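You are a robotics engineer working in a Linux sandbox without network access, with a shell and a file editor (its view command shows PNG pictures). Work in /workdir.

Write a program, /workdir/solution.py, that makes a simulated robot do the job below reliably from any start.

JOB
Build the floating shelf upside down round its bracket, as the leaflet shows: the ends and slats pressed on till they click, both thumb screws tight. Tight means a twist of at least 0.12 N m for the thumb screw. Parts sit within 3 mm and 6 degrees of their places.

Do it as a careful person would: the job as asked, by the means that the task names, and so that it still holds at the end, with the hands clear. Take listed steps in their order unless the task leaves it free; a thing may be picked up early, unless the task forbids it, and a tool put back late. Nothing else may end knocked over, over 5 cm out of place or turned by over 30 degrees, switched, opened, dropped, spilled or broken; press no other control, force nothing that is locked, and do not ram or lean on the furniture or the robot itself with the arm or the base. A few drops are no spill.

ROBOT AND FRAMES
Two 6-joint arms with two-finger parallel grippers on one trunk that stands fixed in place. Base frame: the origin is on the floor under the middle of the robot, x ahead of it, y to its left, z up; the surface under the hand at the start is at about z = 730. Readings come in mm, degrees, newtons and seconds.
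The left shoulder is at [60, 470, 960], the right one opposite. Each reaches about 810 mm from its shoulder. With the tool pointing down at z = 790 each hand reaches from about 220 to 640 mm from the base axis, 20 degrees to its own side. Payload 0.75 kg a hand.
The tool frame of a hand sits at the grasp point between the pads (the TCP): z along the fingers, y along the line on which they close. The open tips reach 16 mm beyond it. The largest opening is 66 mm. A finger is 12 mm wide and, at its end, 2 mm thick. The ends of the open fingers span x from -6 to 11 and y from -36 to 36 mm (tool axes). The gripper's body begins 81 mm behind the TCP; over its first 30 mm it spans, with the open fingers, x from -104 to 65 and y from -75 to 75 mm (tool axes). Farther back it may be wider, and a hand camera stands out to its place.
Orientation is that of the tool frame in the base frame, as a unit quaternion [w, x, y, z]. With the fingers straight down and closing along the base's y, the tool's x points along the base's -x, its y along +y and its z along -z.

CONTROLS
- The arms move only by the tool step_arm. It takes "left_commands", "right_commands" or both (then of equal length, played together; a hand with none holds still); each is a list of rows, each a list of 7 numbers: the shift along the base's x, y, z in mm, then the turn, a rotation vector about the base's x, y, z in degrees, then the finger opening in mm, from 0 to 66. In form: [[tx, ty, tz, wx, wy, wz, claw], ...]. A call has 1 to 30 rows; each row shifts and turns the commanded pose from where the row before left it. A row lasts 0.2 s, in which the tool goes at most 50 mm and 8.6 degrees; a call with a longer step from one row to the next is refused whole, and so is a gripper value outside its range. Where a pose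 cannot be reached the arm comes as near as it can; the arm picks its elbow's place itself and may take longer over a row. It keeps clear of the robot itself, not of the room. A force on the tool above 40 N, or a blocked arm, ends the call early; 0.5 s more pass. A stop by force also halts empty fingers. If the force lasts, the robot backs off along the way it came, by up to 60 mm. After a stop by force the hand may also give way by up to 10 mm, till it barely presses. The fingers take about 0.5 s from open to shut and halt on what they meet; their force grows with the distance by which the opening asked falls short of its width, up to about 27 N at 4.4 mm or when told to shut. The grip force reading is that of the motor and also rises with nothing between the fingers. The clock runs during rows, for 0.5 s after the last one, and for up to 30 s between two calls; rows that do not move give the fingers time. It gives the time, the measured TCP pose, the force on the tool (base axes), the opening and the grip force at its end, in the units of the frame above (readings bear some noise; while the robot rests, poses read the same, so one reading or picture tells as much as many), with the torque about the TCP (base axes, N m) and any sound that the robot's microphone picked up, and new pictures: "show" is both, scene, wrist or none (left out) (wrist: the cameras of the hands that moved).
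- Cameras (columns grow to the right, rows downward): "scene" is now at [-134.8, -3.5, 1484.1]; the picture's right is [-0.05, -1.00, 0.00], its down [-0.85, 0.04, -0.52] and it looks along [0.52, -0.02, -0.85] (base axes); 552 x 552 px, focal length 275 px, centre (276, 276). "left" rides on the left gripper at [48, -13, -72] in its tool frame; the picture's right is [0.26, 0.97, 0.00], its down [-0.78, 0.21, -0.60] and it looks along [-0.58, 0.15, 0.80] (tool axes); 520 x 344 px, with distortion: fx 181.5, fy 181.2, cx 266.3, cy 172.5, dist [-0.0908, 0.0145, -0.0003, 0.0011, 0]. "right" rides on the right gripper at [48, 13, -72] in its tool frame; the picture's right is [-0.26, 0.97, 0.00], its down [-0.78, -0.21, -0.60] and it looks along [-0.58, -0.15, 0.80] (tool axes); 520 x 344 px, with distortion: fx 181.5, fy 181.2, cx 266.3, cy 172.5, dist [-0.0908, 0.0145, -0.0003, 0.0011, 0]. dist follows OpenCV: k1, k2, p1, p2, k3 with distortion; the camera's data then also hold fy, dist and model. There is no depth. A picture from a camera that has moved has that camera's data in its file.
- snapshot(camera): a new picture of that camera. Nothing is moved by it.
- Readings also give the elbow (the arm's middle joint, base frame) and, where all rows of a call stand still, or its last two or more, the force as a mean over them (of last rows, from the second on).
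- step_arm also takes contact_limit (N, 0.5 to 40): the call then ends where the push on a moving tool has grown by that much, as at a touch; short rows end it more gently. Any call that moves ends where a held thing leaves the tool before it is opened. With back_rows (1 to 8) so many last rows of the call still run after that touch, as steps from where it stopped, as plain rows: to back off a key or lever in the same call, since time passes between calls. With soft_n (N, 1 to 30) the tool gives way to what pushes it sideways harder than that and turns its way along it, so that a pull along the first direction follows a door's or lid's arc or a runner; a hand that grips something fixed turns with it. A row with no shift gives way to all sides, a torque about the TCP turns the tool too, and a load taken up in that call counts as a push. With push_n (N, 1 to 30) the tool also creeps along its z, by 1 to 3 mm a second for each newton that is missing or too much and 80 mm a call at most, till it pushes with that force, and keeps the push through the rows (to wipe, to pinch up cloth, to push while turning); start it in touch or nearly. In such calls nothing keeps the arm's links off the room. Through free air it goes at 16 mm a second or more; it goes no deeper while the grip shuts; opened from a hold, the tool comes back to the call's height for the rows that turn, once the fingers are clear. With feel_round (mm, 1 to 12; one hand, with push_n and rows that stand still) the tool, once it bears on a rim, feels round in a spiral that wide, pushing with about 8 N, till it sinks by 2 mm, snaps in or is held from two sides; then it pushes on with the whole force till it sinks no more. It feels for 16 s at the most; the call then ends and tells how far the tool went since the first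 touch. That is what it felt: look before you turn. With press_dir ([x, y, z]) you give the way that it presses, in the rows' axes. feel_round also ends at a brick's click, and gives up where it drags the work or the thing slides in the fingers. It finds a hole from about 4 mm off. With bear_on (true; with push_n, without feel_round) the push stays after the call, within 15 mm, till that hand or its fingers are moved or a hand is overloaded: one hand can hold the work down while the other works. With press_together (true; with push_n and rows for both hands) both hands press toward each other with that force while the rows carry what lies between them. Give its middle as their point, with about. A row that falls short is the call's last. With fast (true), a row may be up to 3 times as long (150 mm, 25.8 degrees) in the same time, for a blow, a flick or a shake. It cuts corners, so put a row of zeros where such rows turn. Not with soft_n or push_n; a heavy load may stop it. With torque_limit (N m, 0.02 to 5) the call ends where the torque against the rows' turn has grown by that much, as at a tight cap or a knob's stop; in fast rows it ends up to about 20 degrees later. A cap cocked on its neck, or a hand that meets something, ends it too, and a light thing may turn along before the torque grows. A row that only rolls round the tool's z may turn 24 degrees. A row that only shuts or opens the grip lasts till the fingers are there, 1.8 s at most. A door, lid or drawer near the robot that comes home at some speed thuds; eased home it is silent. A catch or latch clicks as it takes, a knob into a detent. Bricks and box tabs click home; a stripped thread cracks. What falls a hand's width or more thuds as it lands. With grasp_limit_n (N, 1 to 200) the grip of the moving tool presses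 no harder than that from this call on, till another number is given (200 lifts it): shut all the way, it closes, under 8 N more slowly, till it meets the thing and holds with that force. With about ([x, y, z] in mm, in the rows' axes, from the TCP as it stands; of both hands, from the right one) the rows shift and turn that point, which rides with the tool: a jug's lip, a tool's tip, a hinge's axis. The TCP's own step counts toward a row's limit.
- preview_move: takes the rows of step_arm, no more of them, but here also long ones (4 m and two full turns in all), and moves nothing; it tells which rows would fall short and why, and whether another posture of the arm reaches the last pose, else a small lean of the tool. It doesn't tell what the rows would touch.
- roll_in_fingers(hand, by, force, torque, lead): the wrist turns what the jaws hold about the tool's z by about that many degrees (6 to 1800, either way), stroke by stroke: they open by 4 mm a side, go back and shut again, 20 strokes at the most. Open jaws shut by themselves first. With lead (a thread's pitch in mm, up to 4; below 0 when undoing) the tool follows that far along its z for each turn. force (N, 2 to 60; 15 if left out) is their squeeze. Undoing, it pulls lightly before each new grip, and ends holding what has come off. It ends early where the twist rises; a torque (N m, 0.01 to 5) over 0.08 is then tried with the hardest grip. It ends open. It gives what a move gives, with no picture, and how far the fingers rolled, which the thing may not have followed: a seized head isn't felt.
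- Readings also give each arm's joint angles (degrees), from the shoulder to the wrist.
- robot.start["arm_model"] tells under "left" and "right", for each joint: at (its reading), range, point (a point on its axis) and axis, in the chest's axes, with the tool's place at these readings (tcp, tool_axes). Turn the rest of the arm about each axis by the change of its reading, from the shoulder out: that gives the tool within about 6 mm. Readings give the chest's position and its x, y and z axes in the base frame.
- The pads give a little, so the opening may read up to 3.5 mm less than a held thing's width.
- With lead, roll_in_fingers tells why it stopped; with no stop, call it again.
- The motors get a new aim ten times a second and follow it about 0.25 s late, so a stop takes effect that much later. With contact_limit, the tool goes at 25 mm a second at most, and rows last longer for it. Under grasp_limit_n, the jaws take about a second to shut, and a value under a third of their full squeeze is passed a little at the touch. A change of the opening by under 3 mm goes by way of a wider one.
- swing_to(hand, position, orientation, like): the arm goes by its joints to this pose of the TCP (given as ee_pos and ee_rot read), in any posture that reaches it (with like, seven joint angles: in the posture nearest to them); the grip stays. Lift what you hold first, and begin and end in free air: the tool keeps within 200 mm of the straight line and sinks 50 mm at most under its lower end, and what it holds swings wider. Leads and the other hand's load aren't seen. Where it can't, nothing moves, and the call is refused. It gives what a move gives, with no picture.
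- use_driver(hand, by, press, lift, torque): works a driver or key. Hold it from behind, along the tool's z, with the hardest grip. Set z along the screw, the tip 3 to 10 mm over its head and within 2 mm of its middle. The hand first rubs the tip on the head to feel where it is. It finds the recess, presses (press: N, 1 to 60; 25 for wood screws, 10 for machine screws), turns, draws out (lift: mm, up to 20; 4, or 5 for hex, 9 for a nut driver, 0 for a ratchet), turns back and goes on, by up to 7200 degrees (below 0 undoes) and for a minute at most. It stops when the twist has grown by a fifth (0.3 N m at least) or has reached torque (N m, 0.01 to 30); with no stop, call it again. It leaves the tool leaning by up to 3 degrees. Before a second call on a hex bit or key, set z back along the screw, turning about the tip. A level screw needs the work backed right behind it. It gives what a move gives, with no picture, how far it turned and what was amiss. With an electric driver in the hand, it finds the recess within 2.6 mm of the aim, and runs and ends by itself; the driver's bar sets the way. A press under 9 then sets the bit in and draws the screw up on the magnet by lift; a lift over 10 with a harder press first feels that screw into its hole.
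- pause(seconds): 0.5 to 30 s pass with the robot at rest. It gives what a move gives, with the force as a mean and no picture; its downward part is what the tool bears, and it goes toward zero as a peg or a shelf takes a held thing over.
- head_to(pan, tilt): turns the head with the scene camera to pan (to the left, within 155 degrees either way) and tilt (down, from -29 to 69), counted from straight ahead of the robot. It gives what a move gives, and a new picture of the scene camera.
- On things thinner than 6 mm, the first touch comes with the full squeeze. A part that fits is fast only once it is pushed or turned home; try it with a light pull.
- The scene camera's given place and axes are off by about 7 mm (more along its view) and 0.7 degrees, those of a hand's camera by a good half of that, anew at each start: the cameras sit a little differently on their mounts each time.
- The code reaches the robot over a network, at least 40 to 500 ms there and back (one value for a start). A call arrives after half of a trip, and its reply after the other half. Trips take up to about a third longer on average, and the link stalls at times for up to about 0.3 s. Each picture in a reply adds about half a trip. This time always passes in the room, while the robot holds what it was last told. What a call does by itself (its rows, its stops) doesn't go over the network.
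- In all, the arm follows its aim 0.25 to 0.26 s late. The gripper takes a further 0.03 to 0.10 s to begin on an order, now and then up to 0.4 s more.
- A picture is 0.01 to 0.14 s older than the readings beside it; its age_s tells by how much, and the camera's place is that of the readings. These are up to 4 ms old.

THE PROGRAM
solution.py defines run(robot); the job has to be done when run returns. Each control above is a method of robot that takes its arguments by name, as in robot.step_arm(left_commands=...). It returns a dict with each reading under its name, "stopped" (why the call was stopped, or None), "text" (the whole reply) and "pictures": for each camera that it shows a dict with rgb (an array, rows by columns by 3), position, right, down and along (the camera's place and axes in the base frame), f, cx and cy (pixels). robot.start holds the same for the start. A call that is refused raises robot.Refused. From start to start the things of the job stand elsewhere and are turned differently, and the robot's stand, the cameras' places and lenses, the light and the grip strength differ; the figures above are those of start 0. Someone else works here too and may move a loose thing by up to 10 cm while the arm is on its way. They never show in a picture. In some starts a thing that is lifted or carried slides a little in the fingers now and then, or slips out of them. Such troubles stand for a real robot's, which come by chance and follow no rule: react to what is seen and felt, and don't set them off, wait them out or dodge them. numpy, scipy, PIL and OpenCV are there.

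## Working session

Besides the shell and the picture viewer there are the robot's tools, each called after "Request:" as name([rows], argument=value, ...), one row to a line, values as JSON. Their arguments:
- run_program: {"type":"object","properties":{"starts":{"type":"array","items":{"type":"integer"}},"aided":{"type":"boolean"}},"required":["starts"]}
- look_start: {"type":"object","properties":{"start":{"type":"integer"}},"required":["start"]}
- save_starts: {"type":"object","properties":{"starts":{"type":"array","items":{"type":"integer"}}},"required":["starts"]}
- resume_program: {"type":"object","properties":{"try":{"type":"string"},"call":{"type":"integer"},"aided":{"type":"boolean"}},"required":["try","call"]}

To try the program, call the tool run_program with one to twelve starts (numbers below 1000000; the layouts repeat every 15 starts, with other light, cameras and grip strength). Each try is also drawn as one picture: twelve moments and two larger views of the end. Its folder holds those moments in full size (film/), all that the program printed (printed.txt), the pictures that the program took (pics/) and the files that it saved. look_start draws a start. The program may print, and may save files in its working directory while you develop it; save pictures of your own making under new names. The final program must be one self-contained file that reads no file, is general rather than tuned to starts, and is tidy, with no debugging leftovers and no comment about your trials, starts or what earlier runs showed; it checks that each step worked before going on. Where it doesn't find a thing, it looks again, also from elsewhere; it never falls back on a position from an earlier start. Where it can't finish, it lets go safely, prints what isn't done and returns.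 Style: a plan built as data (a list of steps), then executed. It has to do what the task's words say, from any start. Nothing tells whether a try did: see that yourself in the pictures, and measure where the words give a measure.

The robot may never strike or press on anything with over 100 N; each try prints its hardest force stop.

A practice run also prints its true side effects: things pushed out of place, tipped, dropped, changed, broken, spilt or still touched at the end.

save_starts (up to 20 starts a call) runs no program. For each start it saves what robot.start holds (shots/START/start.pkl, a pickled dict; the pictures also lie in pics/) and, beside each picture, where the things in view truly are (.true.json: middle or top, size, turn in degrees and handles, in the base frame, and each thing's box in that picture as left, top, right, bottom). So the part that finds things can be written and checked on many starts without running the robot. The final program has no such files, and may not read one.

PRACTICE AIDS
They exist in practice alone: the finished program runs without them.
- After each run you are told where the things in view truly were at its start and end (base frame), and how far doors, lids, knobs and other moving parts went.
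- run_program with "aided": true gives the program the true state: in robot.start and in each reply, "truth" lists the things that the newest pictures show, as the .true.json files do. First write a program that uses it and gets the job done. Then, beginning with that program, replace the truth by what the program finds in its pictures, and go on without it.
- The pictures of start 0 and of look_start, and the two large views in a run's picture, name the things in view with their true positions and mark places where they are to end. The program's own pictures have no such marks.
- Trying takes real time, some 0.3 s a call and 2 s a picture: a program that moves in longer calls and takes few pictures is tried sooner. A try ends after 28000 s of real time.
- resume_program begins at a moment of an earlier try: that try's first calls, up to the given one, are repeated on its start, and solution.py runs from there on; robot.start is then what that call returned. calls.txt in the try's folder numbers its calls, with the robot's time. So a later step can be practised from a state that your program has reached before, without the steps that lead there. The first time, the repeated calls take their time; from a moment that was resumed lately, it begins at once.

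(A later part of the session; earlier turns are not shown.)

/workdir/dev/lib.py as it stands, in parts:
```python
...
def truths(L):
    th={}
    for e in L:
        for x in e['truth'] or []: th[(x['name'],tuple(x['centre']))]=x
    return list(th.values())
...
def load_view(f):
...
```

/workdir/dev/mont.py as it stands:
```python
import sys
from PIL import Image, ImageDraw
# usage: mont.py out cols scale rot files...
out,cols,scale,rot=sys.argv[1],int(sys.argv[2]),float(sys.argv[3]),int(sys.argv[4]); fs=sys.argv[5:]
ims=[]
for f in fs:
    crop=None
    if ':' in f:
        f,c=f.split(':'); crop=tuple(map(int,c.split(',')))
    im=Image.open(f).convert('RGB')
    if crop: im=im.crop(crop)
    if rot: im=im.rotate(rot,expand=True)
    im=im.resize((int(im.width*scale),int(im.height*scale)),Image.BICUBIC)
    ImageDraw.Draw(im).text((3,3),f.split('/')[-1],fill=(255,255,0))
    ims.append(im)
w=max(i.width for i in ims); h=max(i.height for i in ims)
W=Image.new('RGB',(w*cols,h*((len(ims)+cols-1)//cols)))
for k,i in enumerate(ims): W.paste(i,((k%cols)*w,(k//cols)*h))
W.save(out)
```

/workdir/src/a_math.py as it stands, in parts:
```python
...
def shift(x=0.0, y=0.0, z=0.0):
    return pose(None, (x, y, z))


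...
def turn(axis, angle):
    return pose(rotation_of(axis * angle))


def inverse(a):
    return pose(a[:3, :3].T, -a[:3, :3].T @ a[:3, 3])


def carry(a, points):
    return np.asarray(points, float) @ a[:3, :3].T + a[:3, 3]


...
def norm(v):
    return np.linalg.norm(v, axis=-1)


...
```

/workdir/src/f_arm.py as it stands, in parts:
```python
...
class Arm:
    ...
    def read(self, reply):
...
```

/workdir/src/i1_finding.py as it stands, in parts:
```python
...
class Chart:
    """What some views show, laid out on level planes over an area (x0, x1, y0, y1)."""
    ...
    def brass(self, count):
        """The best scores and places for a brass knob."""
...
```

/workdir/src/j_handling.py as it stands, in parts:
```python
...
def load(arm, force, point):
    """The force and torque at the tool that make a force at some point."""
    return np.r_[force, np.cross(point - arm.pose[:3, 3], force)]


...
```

```bash
cd /workdir && export OMP_NUM_THREADS=1 OPENBLAS_NUM_THREADS=1 && (timeout 560 python dev/det.py -v 107 114 8 115 > /tmp/d1.txt 2>&1 &  timeout 560 python dev/det.py -v 116 118 119 > /tmp/d2.txt 2>&1; wait); grep -E "brass|^start" /tmp/d1.txt; grep -h "look" runs/037_start116/dev.txt runs/037_start118/dev.txt runs/037_start119/dev.txt | cut -c1-110
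```

```text
    brass 0.24 [ 581.74 -254.96  754.  ] 0.55
    brass 0.22 [484.24 100.04 766.  ] 0.71
    brass 0.21 [ 359.24 -249.96  760.  ] 0.25
    brass 0.2 [621.74 287.54 772.  ] 0.72
start107 25s r0.77 r0.79 r0.77 s0.74 b0.66 e0.77 e0.73 p0.77 d0.77 t0.71 t0.71 [BAD e235 t3/0 [619.0, 295.0, 758.0]]
    brass 0.24 [ 313.7  -347.67  754.  ] 0.36
    brass 0.21 [ 536.2  -350.17  754.  ] 0.41
    brass 0.18 [608.7  179.83 760.  ] 0.58
    brass 0.17 [ 578.7  -532.67  808.  ] 0.25
start114 26s r0.72 r0.74 r0.56 s0.70 b0.65 e0.82 e0.69 p0.80 d0.75 t0.58/t6:0 t0.58 [BAD e57 t6/0 [604.0, 126.0, 745.0]]
    brass 0.24 [ 358.19 -404.42  754.  ] 0.36
    brass 0.21 [ 580.69 -406.92  754.  ] 0.53
    brass 0.2 [445.69 -81.92 766.  ] 0.74
    brass 0.19 [ 613.19 -591.92  808.  ] 0.53
start8 21s r0.66 r0.69 r0.73 s0.71 b0.70 e0.71 e0.74 p0.75 d0.74 t0.74 t0.74 [BAD e317 t0/6 [639.0, 179.0, 758.0]]
    brass 0.21 [345.31 156.63 766.  ] 0.71
    brass 0.21 [ 390.31 -238.37  754.  ] 0.46
    brass 0.2 [ 607.81 -233.37  760.  ] 0.5
    brass 0.18 [ 390.31 -225.87  778.  ] 0.27
start115 18s r0.75 r0.66 r0.77 s0.68 b0.73/t6:5 e0.65 e0.64 p0.81 d0.81 t0.71 [BAD e430 t5/180 [696.0, 369.0, 745.0]] t0.71/t5:0
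[19 c13]  look 1 l 0.1s [-9.4 3.1 1. -1.1 0.3 -0.4] P0.78/294 B0.51/324 board:0.51/324[6.3 2.8 0. 0. 0. -0.1]
[22 c15]  look 2 l 0.2s [-2. -0. -0.6 0.4 0.6 -0.] P0.64/449 B0.47/311 board:0.47/311[-1.4 -2.2 0. 0. 0. -0.2]
[24 c17]  look 3 l 0.1s [-0.3 0.6 -0.2 -0. 0.1 0.] P0.67/270 B0.59/265 board:0.59/265[-0.6 4.4 0. 0. 0. -0.1]
[37 c27]  look 4 r 0.2s [-5.2 -12.4 -0.4 0.6 2.5 -3.] P0.77/319 B0.61/538 board:0.61/538[2. -1.8 0. 0. 0. -0.2
[41 c29]  look 5 r 0.1s [2. 1.7 0.4 0.2 0. -0.1] P0.72/442 B0.37/249 board:0.37/249[-1.7 -0.7 0. 0. 0. 0.3]
[43 c31]  look 6 r 0.1s [0.1 -0.2 -0.6 -0.2 0.2 -0.] P0.65/340 B0.55/438 board:0.55/438[2.1 -1.4 0. 0. 0. -0.]
[46 c33]  look 7 r 0.1s [-1.1 0.1 -1. 0.2 0.2 -0.2] P0.76/274 B0.61/548 
[48 c35]  look 8 r 0.1s [-1.4 0.3 1.1 0.2 0.2 0.1] P0.81/218 B0.66/502 
[50 c37]  look 9 r 0.1s [-0.2 -0.9 1. 0.2 0.2 0.] P0.75/38 B0.69/591 
[52 c39]  look 10 r 0.1s [-0.6 0.1 -0.5 -0.2 -0.1 0.1] P0.73/130 B0.55/475 
[55 c41]  look 11 r 0.1s [-0.1 -0.2 -1. -0.2 -0. 0.] P0.79/210 B0.72/279 
[57 c43]  look 12 r 0.0s [-0. -0.1 -0.3 0. -0. -0.] P0.78/442 B0.72/349 
[63 c46]  look 13 l 0.1s [-3.2 0.5 0.7 -0. -0.1 0.1] P0.00/0 B0.61/327 
[65 c48]  look 14 l 0.1s [0.3 -1.1 0.5 0. 0. 0.] P0.72/225 B0.55/107 
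[67 c50]  look 15 l 0.1s [-1.2 -1.2 0.3 0. -0.2 0.1] P0.78/175 B0.57/166 
[69 c52]  look 16 l 0.1s [-0.4 -0.4 0.1 0.1 -0. 0.1] P0.70/417 B0.45/130 
[71 c54]  look 17 l 0.1s [-0.1 -0.3 0.2 0. -0. -0.1] P0.74/273 B0.55/298 
[73 c56]  look 18 l 0.1s [-0.8 -0.4 -0.4 0.1 -0.1 -0.1] P0.77/127 B0.50/411 
[18 c13]  look 1 l 0.3s [6.6 -21.7 -8. 2.9 -0.3 -5.1] P0.86/264 B0.63/357 board:0.63/357[1.3 -2. 0. 0. 0. -0.6
[22 c15]  look 2 l 0.1s [-1.7 -0.1 1.7 0.2 0.9 -0.4] P0.63/420 B0.65/298 board:0.65/298[-2.4 0.5 0. 0. 0. -0.4
[24 c17]  look 3 l 0.1s [1.7 -0.9 -0.3 -0.3 -0. 0.1] P0.76/285 B0.68/232 board:0.68/232[1.5 3.4 0. 0. 0. 0.1]
[36 c27]  look 4 r 0.2s [8.8 -11.8 -2.3 -2.7 0.8 2.9] P0.79/322 B0.58/555 board:0.58/555[-2.1 -1.9 0. 0. 0. 0.
[39 c29]  look 5 r 0.2s [1.1 0.6 -0.4 -0.3 0.1 -0.1] P0.73/476 B0.48/325 board:0.48/325[2.3 -1.2 0. 0. 0. -0.3
[41 c31]  look 6 r 0.1s [-0. -0.3 0.1 0.1 -0.1 -0.1] P0.68/296 B0.60/487 board:0.60/487[1.4 0.4 0. 0. 0. -0.2]
[44 c33]  look 7 r 0.1s [-0.2 0.1 0.2 -0.1 -0.4 0.] P0.81/318 B0.56/649 
[46 c35]  look 8 r 0.1s [-0.8 0.5 -0.4 0.1 -0.1 -0.] P0.80/187 B0.69/562 
[48 c37]  look 9 r 0.1s [-1.2 -0.4 -0.5 0.1 -0.1 0.] P0.00/0 B0.69/633 
[50 c39]  look 10 r 0.1s [0.3 -0.2 0. -0.1 -0. -0.1] P0.75/237 B0.57/478 
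[52 c41]  look 11 r 0.1s [-0.2 -0.2 -0.3 -0. -0.1 0.1] P0.75/212 B0.71/279 
[54 c43]  look 12 r 0.1s [-0.2 0.4 0.5 0. -0.1 0.1] P0.78/454 B0.73/355 
[60 c46]  look 13 l 0.1s [-1.1 1.3 0.3 -0.1 0.1 0.6] P0.00/0 B0.56/311 
[62 c48]  look 14 l 0.1s [0.2 -0.4 0.8 0.2 -0.1 0.1] P0.76/200 B0.69/118 
[64 c50]  look 15 l 0.1s [0.4 2.5 -0.7 -0.1 0. 0.1] P0.55/173 B0.78/164 
[66 c52]  look 16 l 0.1s [-1.4 0.6 2.1 -0.1 -0.1 0.1] P0.78/482 B0.68/226 
[68 c54]  look 17 l 0.1s [0.5 -1.1 -0.2 0.2 -0. -0.2] P0.80/244 B0.61/353 
[70 c56]  look 18 l 0.1s [-0.4 -1. 0.2 0.2 0.1 -0.] P0.79/128 B0.51/416 
[22 c13]  look 1 l 0.1s [-0.8 3.1 -2.9 -0.7 -0.7 3.] P0.77/250 B0.57/318 board:0.57/318[2.2 1.8 0. 0. 0. 0.3]
[27 c15]  look 2 l 0.2s [1.5 -0.6 -0.2 -0. 0.1 0.1] P0.64/448 B0.58/303 board:0.58/303[-1. -0.2 0. 0. 0. -0.1]
[30 c17]  look 3 l 0.1s [0.4 0.2 -0.4 0.1 0. -0.1] P0.66/266 B0.61/270 board:0.61/270[0.9 -1.3 0. 0. 0. 0.1]
[46 c27]  look 4 r 0.4s [-1.9 7.6 -0. -1.6 -0.3 -2.4] P0.79/352 B0.66/520 board:0.66/520[0.8 -1. 0. 0. 0. -0.5
[51 c29]  look 5 r 0.1s [0.2 0.5 -0.2 -0.3 -0.2 0.] P0.73/474 B0.44/314 board:0.44/314[-2.9 -2.4 0. 0. 0. 0.4]
[54 c31]  look 6 r 0.1s [0.2 -0.4 -1.1 -0.1 0.2 -0.1] P0.66/307 B0.61/468 board:0.61/468[2. -0.2 0. 0. 0. -0.2
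[58 c33]  look 7 r 0.1s [0.1 0.4 -0.5 0. 0. -0.] P0.74/290 B0.62/574 
[60 c35]  look 8 r 0.1s [-0.7 -1. 0.7 0.3 0.1 0.1] P0.80/190 B0.65/544 
[64 c37]  look 9 r 0.1s [-0.5 -0.2 0.3 0.1 0.1 0.] P0.69/7 B0.67/636 
[67 c39]  look 10 r 0.1s [0.1 -0.6 -0.6 -0.2 -0.1 -0.] P0.73/192 B0.62/444 
[70 c41]  look 11 r 0.1s [-0.1 -0. -0.6 -0.2 0. 0.] P0.84/205 B0.72/284 
[73 c43]  look 12 r 0.1s [-0.3 -0.1 0.2 0.1 -0. 0.] P0.74/452 B0.70/362 
[80 c46]  look 13 l 0.1s [-1.7 -0.3 -0.4 0. -0.2 0.3] P0.00/0 B0.60/337 
[83 c48]  look 14 l 0.1s [0.1 -0.1 0.3 0.2 -0.1 0.1] P0.73/220 B0.68/118 
[86 c50]  look 15 l 0.1s [-0.6 0.8 0.4 -0. -0.1 0.1] P0.84/179 B0.71/165 
[89 c52]  look 16 l 0.1s [-1.4 -0.5 0.5 0.3 -0.2 0.1] P0.76/420 B0.65/150 
[92 c54]  look 17 l 0.1s [0.5 0.1 0.2 0.2 -0. -0.] P0.77/258 B0.57/316 
[94 c56]  look 18 l 0.1s [-0.5 -0.6 0.1 0.2 0.1 -0.] P0.77/127 B0.52/423 
```

```bash
cd /workdir && cat /tmp/d2.txt | cut -c1-150; python dev/mont.py pics/a.png 3 0.62 0 runs/037_start116/v0{13,14,15,16,17,18}.jpg runs/037_start118/v0{14,15,16}.jpg
```

```text
    bracket 0.45 [ 328.34 -104.72  751.96] 0.53 0.72 [ 0.01 -0.02  1.  ]
    bracket 0.33 [333.94 116.06 751.53] 0.43 1.02 [-0.01 -0.02  1.  ]
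    bracket 0.24 [333.34 102.22 753.99] 0.32 0.89 [-0.02  0.    1.  ]
    bracket 0.16 [ 428.8  -517.86  745.25] 0.23 0.51 [0.03 0.03 1.  ]
    drilled slat 0.47 [ 429.19 -354.68  753.99] 0.72 0.43 [0.01 0.06 1.  ]
    drilled slat 0.27 [ 427.87 -444.53  753.24] 0.49 0.58 [0.   0.01 1.  ]
    drilled slat 0.26 [ 374.04 -353.83  753.89] 0.48 0.42 [0.01 0.07 1.  ]
    drilled slat 0.24 [ 429.18 -354.56  753.26] 0.69 0.43 [-0.01 -0.01  1.  ]
    plain slat 0.49 [ 429.05 -354.49  753.87] 0.72 0.43 [0.   0.04 1.  ]
    plain slat 0.48 [ 427.97 -444.47  753.39] 0.75 0.58 [0.01 0.01 1.  ]
    plain slat 0.33 [ 383.78 -353.95  753.29] 0.62 0.43 [-0.01  0.05  1.  ]
    plain slat 0.29 [ 429.09 -354.4   753.33] 0.7 0.43 [0.01 0.02 1.  ]
    spar 0.4 [434.89 110.07 756.13] 0.67 1.29 [ 0.   -0.01  1.  ]
    spar 0.33 [402.43 110.56 756.24] 0.43 1.28 [ 0.01 -0.03  1.  ]
    spar 0.32 [ 285.09 -103.7   755.92] 0.3 0.8 [0.   0.01 1.  ]
    spar 0.27 [227.57 158.85 745.61] 0.7 0.73 [ 0.02 -0.    1.  ]
    end 0.43 [475.49 179.71 757.49] 0.55 0.38 [-0.01 -0.02  1.  ]
    end 0.41 [476.48 239.87 757.51] 0.58 0.21 [0.01 0.03 1.  ]
    end 0.32 [ 233.07 -250.09  737.74] 0.31 0.89 [0.05 1.   0.01]
    end 0.31 [ 229.58 -219.25  736.22] 0.39 0.82 [-0.06  1.   -0.  ]
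    end 0.3 [ 235.35 -134.8   737.81] 0.33 0.74 [-0.01  1.   -0.04]
    end 0.3 [ 230.35 -155.62  741.42] 0.44 0.71 [-0.03  1.    0.01]
    rib 0.43 [336.42 213.85 757.43] 0.68 1.16 [ 0.01 -0.04  1.  ]
    rib 0.37 [331.37 167.16 758.12] 0.65 1.0 [0.   0.01 1.  ]
    rib 0.36 [496.34 286.17 757.33] 0.51 0.42 [ 0.01 -0.    1.  ]
    rib 0.31 [332.11 185.49 746.38] 0.44 0.61 [-0.04  1.    0.03]
    rib 0.31 [335.57 201.32 744.75] 0.4 0.46 [0.04 1.   0.02]
    rib 0.28 [536.2  109.26 753.23] 0.5 1.14 [0.03 0.01 1.  ]
    rib 0.28 [502.12 109.84 750.32] 0.53 1.25 [-0.01 -0.01  1.  ]
    rib 0.27 [331.36 170.57 741.9 ] 0.45 0.86 [-0.  1.  0.]
    brass 0.2 [ 318.36 -354.08  754.  ] 0.27
    brass 0.19 [ 540.86 -356.58  754.  ] 0.52
    brass 0.19 [585.86 188.42 766.  ] 0.5
    brass 0.16 [ 585.86 -544.08  808.  ] 0.3
start116 23s r0.65 r0.68 r0.51 s0.70 [BAD e215 t1/0 [425.0, 115.0, 755.0]] bracket MISSING e0.55 e0.58 p0.75 d0.72/t3:0 t0.52 [BAD e622 t100/180 [649.
    bracket 0.44 [ 364.71 -114.1   756.  ] 0.67 0.56 [-0.01  0.    1.  ]
    bracket 0.26 [ 391.08 -113.93  755.43] 0.3 0.95 [-0.02 -0.01  1.  ]
    bracket 0.25 [357.41 106.77 755.61] 0.39 1.12 [-0.02 -0.06  1.  ]
    bracket 0.16 [268.6   50.66 746.65] 0.25 0.82 [-0.04  0.01  1.  ]
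    drilled slat 0.53 [ 465.67 -361.99  754.53] 0.8 0.4 [ 0. -0.  1.]
    drilled slat 0.29 [ 411.42 -361.63  754.03] 0.49 0.44 [ 0. -0.  1.]
    drilled slat 0.29 [ 465.88 -452.34  753.92] 0.53 0.51 [-0.    0.02  1.  ]
    drilled slat 0.21 [ 466.34 -362.12  753.89] 0.79 0.41 [ 0. -0.  1.]
    plain slat 0.54 [ 465.6  -361.93  754.42] 0.8 0.4 [-0. -0.  1.]
    plain slat 0.51 [ 465.85 -452.33  753.98] 0.77 0.51 [0.   0.01 1.  ]
    plain slat 0.36 [ 418.25 -361.69  753.58] 0.65 0.43 [-0.01 -0.    1.  ]
    plain slat 0.28 [ 466.91 -453.59  751.99] 0.64 0.53 [ 0.01 -0.01  1.  ]
    spar 0.41 [452.22  42.47 755.5 ] 0.57 1.21 [ 0. -0.  1.]
    spar 0.35 [ 319.29 -110.76  760.43] 0.37 0.73 [-0.01 -0.04  1.  ]
    spar 0.3 [250.36 120.62 745.55] 0.24 1.02 [-0.01  0.04  1.  ]
    spar 0.29 [459.9  114.64 752.86] 0.32 1.1 [-0.01  0.01  1.  ]
    end 0.42 [545.8  196.17 752.68] 0.54 0.35 [-0.06 -0.04  1.  ]
    end 0.36 [232.62  22.37 741.44] 0.56 1.53 [ 0.    1.   -0.01]
    end 0.34 [233.65 -90.45 735.5 ] 0.36 0.99 [ 0.01  1.   -0.01]
    end 0.33 [234.3  -98.28 734.1 ] 0.35 0.99 [ 0.05  1.   -0.02]
    end 0.32 [ 267.63 -222.38  727.63] 0.46 0.94 [-0.02  1.   -0.07]
    end 0.29 [521.71 272.87 758.21] 0.56 0.33 [ 0.   -0.01  1.  ]
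    rib 0.4 [316.4  208.11 756.07] 0.67 1.04 [ 0.02 -0.02  1.  ]
    rib 0.39 [372.85 253.75 759.12] 0.66 1.12 [0.   0.01 1.  ]
    rib 0.38 [299.52 110.16 754.06] 0.77 1.12 [ 0.01 -0.    1.  ]
    rib 0.3 [375.1  270.09 744.39] 0.46 0.58 [-0.01  1.   -0.04]
    rib 0.29 [525.88 197.77 755.76] 0.42 0.33 [ 0.   -0.04  1.  ]
    rib 0.29 [292.77 110.01 751.45] 0.41 1.17 [ 0.05 -0.1   0.99]
    rib 0.26 [557.02 187.98 755.74] 0.41 0.37 [-0.01 -0.06  1.  ]
    rib 0.26 [ 249.11 -164.46  748.03] 0.36 0.77 [-0.02 -0.    1.  ]
    brass 0.18 [ 356.53 -361.68  754.  ] 0.56
    brass 0.18 [ 579.03 -364.18  754.  ] 0.56
    brass 0.17 [599.03 133.32 766.  ] 0.56
    brass 0.17 [634.03 283.32 766.  ] 0.54
start118 25s r0.67 [BAD e102 t2/0 [304.0, 120.0, 757.0]] r0.67 r0.66 s0.57 b0.67 e0.56 e0.56 [BAD e84 t0/0 [547.0, 207.0, 758.0]] p0.77 d0.80 t0.56 [B
    bracket 0.48 [325.47 -45.79 753.84] 0.68 0.81 [-0.02  0.    1.  ]
    bracket 0.3 [324.4  174.81 754.46] 0.41 1.0 [ 0.   -0.02  1.  ]
    bracket 0.27 [325.23 -30.58 754.16] 0.38 0.87 [-0.02  0.01  1.  ]
    bracket 0.16 [ 336.45 -456.28  742.84] 0.27 0.44 [-0.01 -0.04  1.  ]
    drilled slat 0.5 [ 431.34 -292.33  753.99] 0.74 0.44 [0.01 0.06 1.  ]
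    drilled slat 0.26 [ 432.99 -382.02  752.66] 0.51 0.54 [-0.    0.01  1.  ]
    drilled slat 0.26 [ 380.58 -293.11  754.03] 0.5 0.42 [0.01 0.08 1.  ]
    drilled slat 0.25 [ 434.02 -292.39  752.02] 0.65 0.47 [ 0.   -0.02  1.  ]
    plain slat 0.52 [ 431.36 -292.32  754.22] 0.75 0.44 [0.   0.06 1.  ]
    plain slat 0.48 [ 432.88 -381.91  752.77] 0.73 0.54 [-0.    0.01  1.  ]
    plain slat 0.34 [ 383.23 -292.62  751.9 ] 0.62 0.42 [ 0.01 -0.02  1.  ]
    plain slat 0.28 [ 433.23 -382.15  753.09] 0.74 0.6 [0.   0.02 1.  ]
    spar 0.41 [424.68 171.64 756.76] 0.68 1.34 [0.   0.01 1.  ]
    spar 0.32 [279.94 -44.82 761.33] 0.3 0.68 [-0.   -0.03  1.  ]
    spar 0.32 [393.28 171.08 756.86] 0.54 1.36 [0.01 0.   1.  ]
    spar 0.28 [215.74 215.39 745.97] 0.69 0.71 [0.03 0.02 1.  ]
    end 0.47 [435.14  25.74 756.58] 0.7 0.34 [ 0.   -0.02  1.  ]
    end 0.37 [452.47 337.06 757.94] 0.72 0.31 [-0.    0.01  1.  ]
    end 0.29 [ 228.17 -155.91  740.22] 0.43 0.78 [-0.04  1.    0.01]
    end 0.28 [ 235.23 -190.73  739.  ] 0.28 0.89 [0.05 1.   0.03]
    end 0.27 [ 227.88 -113.79  742.47] 0.45 0.7 [-0.06  1.    0.01]
    end 0.27 [510.   146.15 741.29] 0.46 0.78 [-0.    1.    0.03]
    rib 0.44 [325.68 266.4  759.26] 0.71 1.11 [ 0.01 -0.04  1.  ]
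    rib 0.41 [338.19 323.38 758.95] 0.7 1.25 [-0.01 -0.03  1.  ]
    rib 0.37 [230.24 281.36 736.32] 0.75 1.01 [ 0.02  1.   -0.04]
    rib 0.29 [527.42 172.6  753.44] 0.57 1.19 [-0.01  0.01  1.  ]
    rib 0.29 [325.8  274.64 743.75] 0.34 0.57 [-0.03  1.    0.08]
    rib 0.28 [323.15 169.3  752.45] 0.44 1.34 [-0.01 -0.09  1.  ]
    rib 0.28 [338.91 338.64 746.98] 0.4 0.65 [ 0.1   0.99 -0.03]
    rib 0.28 [220.03 283.03 749.09] 0.45 0.95 [ 0.02 -0.07  1.  ]
    brass 0.24 [399.15 120.73 766.  ] 0.68
    brass 0.2 [ 321.65 -294.27  754.  ] 0.32
    brass 0.19 [551.65 215.73 772.  ] 0.6
    brass 0.19 [ 544.15 -291.77  754.  ] 0.45
start119 22s r0.71 r0.75/t92:90 r0.70 s0.69 [BAD e216 t2/0 [425.0, 165.0, 755.0]] b0.68 e0.70 e0.72 p0.75 [BAD e90 t4/0 [425.0, -388.0, 754.0]] d0.51 
```

View /workdir/pics/a.png

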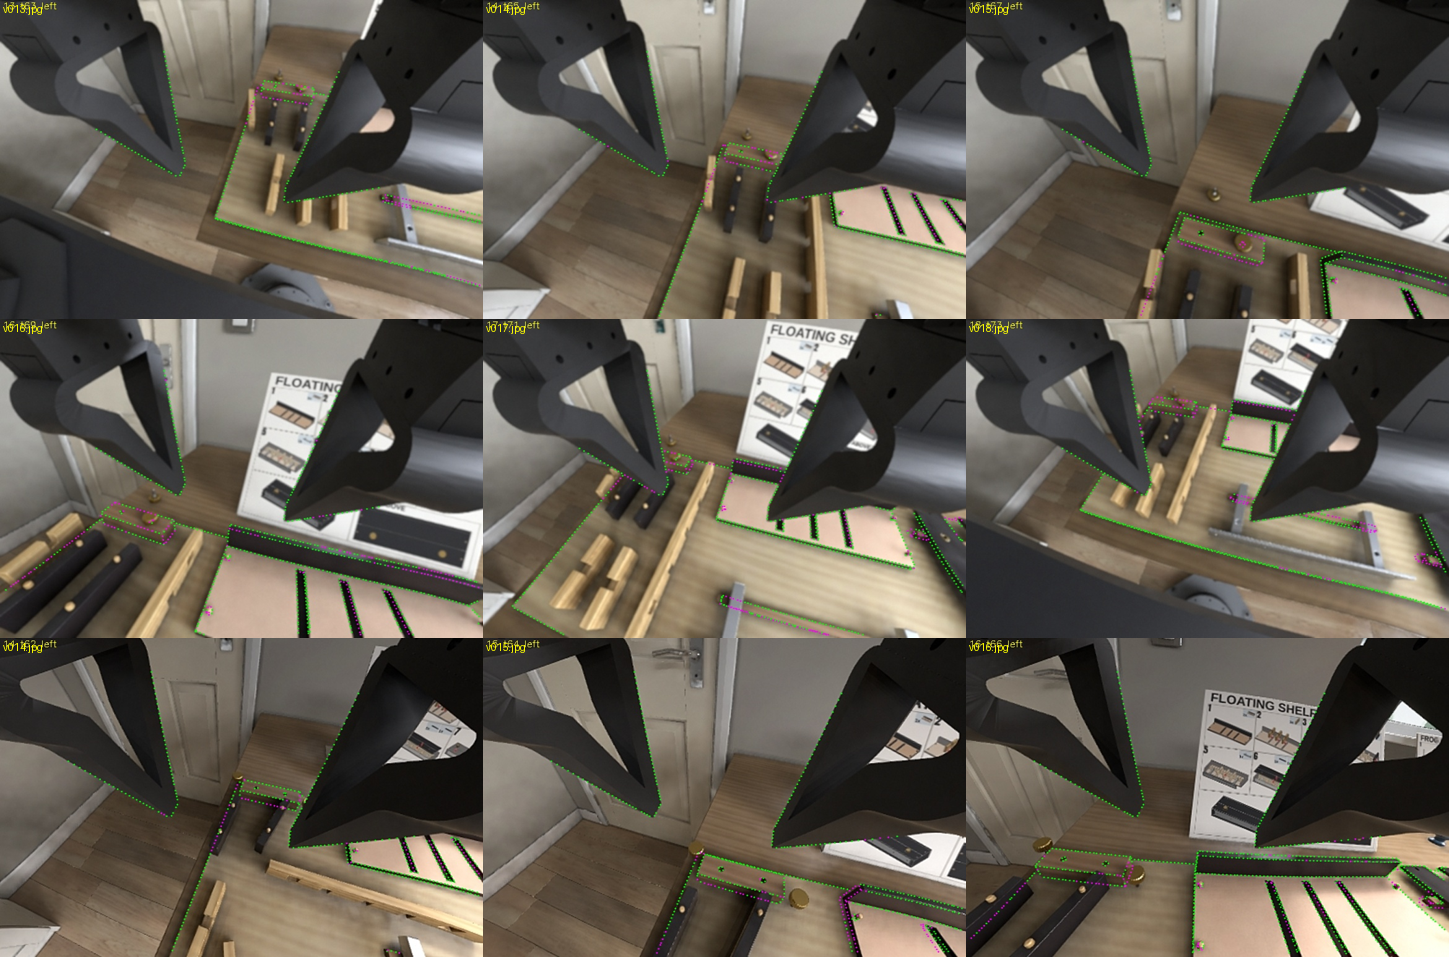

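```bash
cd /workdir && export OMP_NUM_THREADS=1 OPENBLAS_NUM_THREADS=1 && cat > dev/br.py <<'E'
exec(open('/workdir/dev/lib.py').read())
def NOTE(*a): pass
for run in sorted(glob.glob('runs/03[67]_start*')):
    if '112' in run: continue
    views=[load_view(f) for f in sorted(glob.glob(run+'/v0*.pkl'))]
    th=truths([v.d for v in views]); last=views[-1]; board=last.d['board']; bx,by=board[:2,3]
    tb=[x for x in th if 'board' in x['name']][0]; G=shift(*tb['centre'][:2],739)@turn(Z,tb['yaw']+90)@inverse(board)
    ch=Chart(views,(bx-250,bx+260,by-440,by+470),2.5); out=[]
    for t,k in ch.brass(12):
        w=carry(G,k); x=min(th,key=lambda x:norm(w[:2]-x['centre'][:2])); d=norm(w[:2]-x['centre'][:2])
        l=carry(inverse(board),k)
        if abs(l[1]+248)<15 and abs(abs(l[0])-110)<15: continue
        out.append('%.2f'%t+('*S%d'%x['tilt'] if 'screw' in x['name'] and d<20 else '(%d,%d,%d)'%(l[0],l[1],k[2])))
    print(run[9:],*out[:8])
E
python dev/br.py
```

```text
start4 0.23*S0 0.19*S0 0.15(255,-113,760) 0.14(152,-431,808) 0.10(153,260,808) 0.08(129,-436,802) 0.07(-121,-220,802) 0.06(28,242,808)
start8 0.20*S0 0.19(145,-433,808) 0.19*S6 0.16(142,331,796) 0.15(258,-125,766) 0.11(-30,52,796) 0.07(255,-18,772) 0.07(257,61,790)
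start106 0.21*S0 0.20*S0 0.17(159,-436,808) 0.13(227,-106,760) 0.13(239,11,760) 0.08(250,-106,742) 0.07(257,1,742) 0.07(259,118,772)
start107 0.22*S0 0.20*S0 0.13(140,-430,808) 0.11(124,302,808) 0.10(-127,-257,802) 0.10(122,-437,808) 0.07(256,-107,772) 0.06(7,132,808)
start108 0.21*S0 0.18*S42 0.15(142,-431,808) 0.13(220,-171,760) 0.12(242,-56,760) 0.08(141,215,808) 0.07(138,260,808) 0.07(102,-439,808)
start110 0.19*S0 0.15*S42 0.13(236,-65,760) 0.13(139,-428,808) 0.12(238,51,760) 0.09(-28,386,808) 0.09(147,191,808) 0.07(139,203,796)
start114 0.18*S0 0.17(155,-431,808) 0.16(261,-143,760) 0.16*S0 0.14(255,-25,760) 0.10(145,221,790) 0.09(150,293,808) 0.08(140,253,808)
start115 0.21*S0 0.15(137,-434,808) 0.14(226,-83,760) 0.13*S180 0.11(243,33,760) 0.07(-159,180,808) 0.07(99,-441,808) 0.07(114,-442,796)
start116 0.19*S0 0.16(159,-435,808) 0.13(227,-194,760) 0.12(236,-73,760) 0.11*S180 0.07(182,352,808) 0.06(99,-438,808) 0.05(249,33,772)
start118 0.17*S0 0.17*S0 0.16(141,-433,808) 0.14(246,-187,754) 0.13(245,-67,760) 0.12(136,388,808) 0.10(-110,-225,790) 0.10(110,263,808)
start119 0.24*S0 0.19*S11 0.17(147,-441,808) 0.16(157,-434,808) 0.14(253,-92,760) 0.12(247,27,760) 0.06(107,-441,802) 0.05(254,212,796)
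```

```bash
cd /workdir && export OMP_NUM_THREADS=1 OPENBLAS_NUM_THREADS=1 && cat > dev/lay.py <<'E'
import json,glob,numpy as np
for s in range(15):
    f=glob.glob(f'shots/{s}/**/*scene*.true.json',recursive=True)
    th=json.load(open(f[0])); th=th if isinstance(th,list) else th.get('things',th)
    b=[x for x in th if 'board' in x['name']][0]['centre']
    print(s,b[:2],' '.join('%s(%d,%d,%d|%d%s)'%(x['name'].replace('the ','')[:3],x['centre'][0]-b[0],x['centre'][1]-b[1],x['centre'][2],x['yaw'],'/%d'%x['tilt'] if x['tilt'] else '') for x in th if any(k in x['name'] for k in('rib','spar','end p','brack','screw'))))
E
python dev/lay.py
```

```text
0 [425.0, -50.0] not(-13,245,757|-92) not(-121,297,757|-4) not(-73,345,757|-175) lon(0,215,755|0) wal(-102,0,754|-90) she(34,305,758|96) she(40,345,758|-88) thu(11,398,754|-176) thu(-7,16,754|-84)
1 [425.0, 50.0] not(-10,68,757|180) not(-101,318,757|-90) not(-120,352,757|-91) lon(0,215,755|0) wal(-102,0,754|-90) she(-107,279,758|-90) she(40,345,758|-88) thu(-11,182,754|92) thu(88,389,754|-55)
2 [475.0, 0.0] not(-105,270,757|-87) not(-101,318,757|-90) not(-97,366,757|-93) lon(-32,221,755|-178) wal(-102,0,754|-90) she(40,285,758|-92) she(80,358,758|32) thu(9,104,754|-85) thu(144,295,758|-90)
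3 [475.0, 0.0] not(-105,270,757|-87) not(-9,103,757|16) not(-66,355,757|148) lon(-24,219,755|180) wal(-102,0,754|-90) she(40,285,758|-92) she(80,369,758|36) thu(-25,179,754|173) thu(184,239,743|8/42)
4 [475.0, 0.0] not(-39,264,757|120) not(-101,318,757|-90) not(-97,366,757|-93) lon(-197,230,736|89/90) wal(-102,0,754|-90) she(10,130,758|173) she(40,345,758|-88) thu(45,225,754|-153) thu(181,243,745|27)
5 [475.0, 0.0] not(-1,41,757|-162) not(-195,69,736|-119/90) not(-84,353,757|86) lon(0,215,755|0) wal(-102,0,754|-90) she(40,285,758|-92) she(40,345,758|-88) thu(-10,405,743|-159/42) thu(181,198,745|4)
6 [475.0, -100.0] not(-105,270,757|-87) not(-170,368,757|-7) not(-97,366,757|-93) lon(0,215,755|0) wal(-102,0,754|-90) she(92,398,758|-89) she(19,287,758|80) thu(4,394,754|-11) thu(70,341,754|87)
7 [475.0, -100.0] not(-94,275,757|118) not(-104,340,757|89) not(-71,378,757|-92) lon(0,215,755|0) wal(-99,30,754|-93) she(72,261,758|86) she(40,345,758|-88) thu(180,335,743|12/42) thu(170,394,754|131)
8 [475.0, -150.0] not(-11,341,757|-179) not(-101,318,757|-90) not(-127,397,757|-103) lon(0,215,755|0) wal(-102,0,754|-90) she(19,260,758|-92) she(55,364,758|-35) thu(-24,75,754|0) thu(164,329,758|-93/6)
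9 [425.0, -100.0] not(-114,185,757|92) not(-101,318,757|-90) not(130,397,757|93) lon(0,215,755|0) wal(-102,0,754|-90) she(-10,-44,758|-157) she(49,295,758|-76) thu(184,281,745|46) thu(179,226,745|119)
10 [475.0, 0.0] not(-105,270,757|-87) not(-126,185,757|91) not(-97,366,757|-93) lon(0,215,755|0) wal(-34,-4,751|-90/5) she(15,253,758|-102) she(40,345,758|-88) thu(221,369,745|42/180) thu(-146,146,754|-98)
11 [425.0, -100.0] not(-105,270,757|-87) not(-101,318,757|-90) not(57,393,757|-77) lon(0,215,755|0) wal(-102,0,754|-90) she(40,285,758|-92) she(40,345,758|-88) thu(224,352,745|-99/180) thu(144,295,758|-90)
12 [475.0, -50.0] not(-105,270,757|-87) not(-101,318,757|-90) not(-97,366,757|-93) lon(0,215,755|0) wal(-102,0,754|-90) she(40,285,758|-92) she(40,345,758|-88) thu(25,398,754|158) thu(101,392,754|-126)
13 [475.0, -100.0] not(-171,220,757|9) not(-153,318,757|111) not(-97,366,757|-93) lon(-15,156,755|-93) wal(-102,0,754|-90) she(50,387,758|-95) she(72,307,758|72) thu(130,248,754|-9) thu(163,399,754|-89)
14 [425.0, -50.0] not(-99,312,757|-67) not(-194,327,736|-119/90) not(-86,368,757|80) lon(0,215,755|0) wal(-102,0,754|-90) she(8,69,758|9) she(28,380,758|-57) thu(129,260,757|-107/11) thu(-26,165,754|2)
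```

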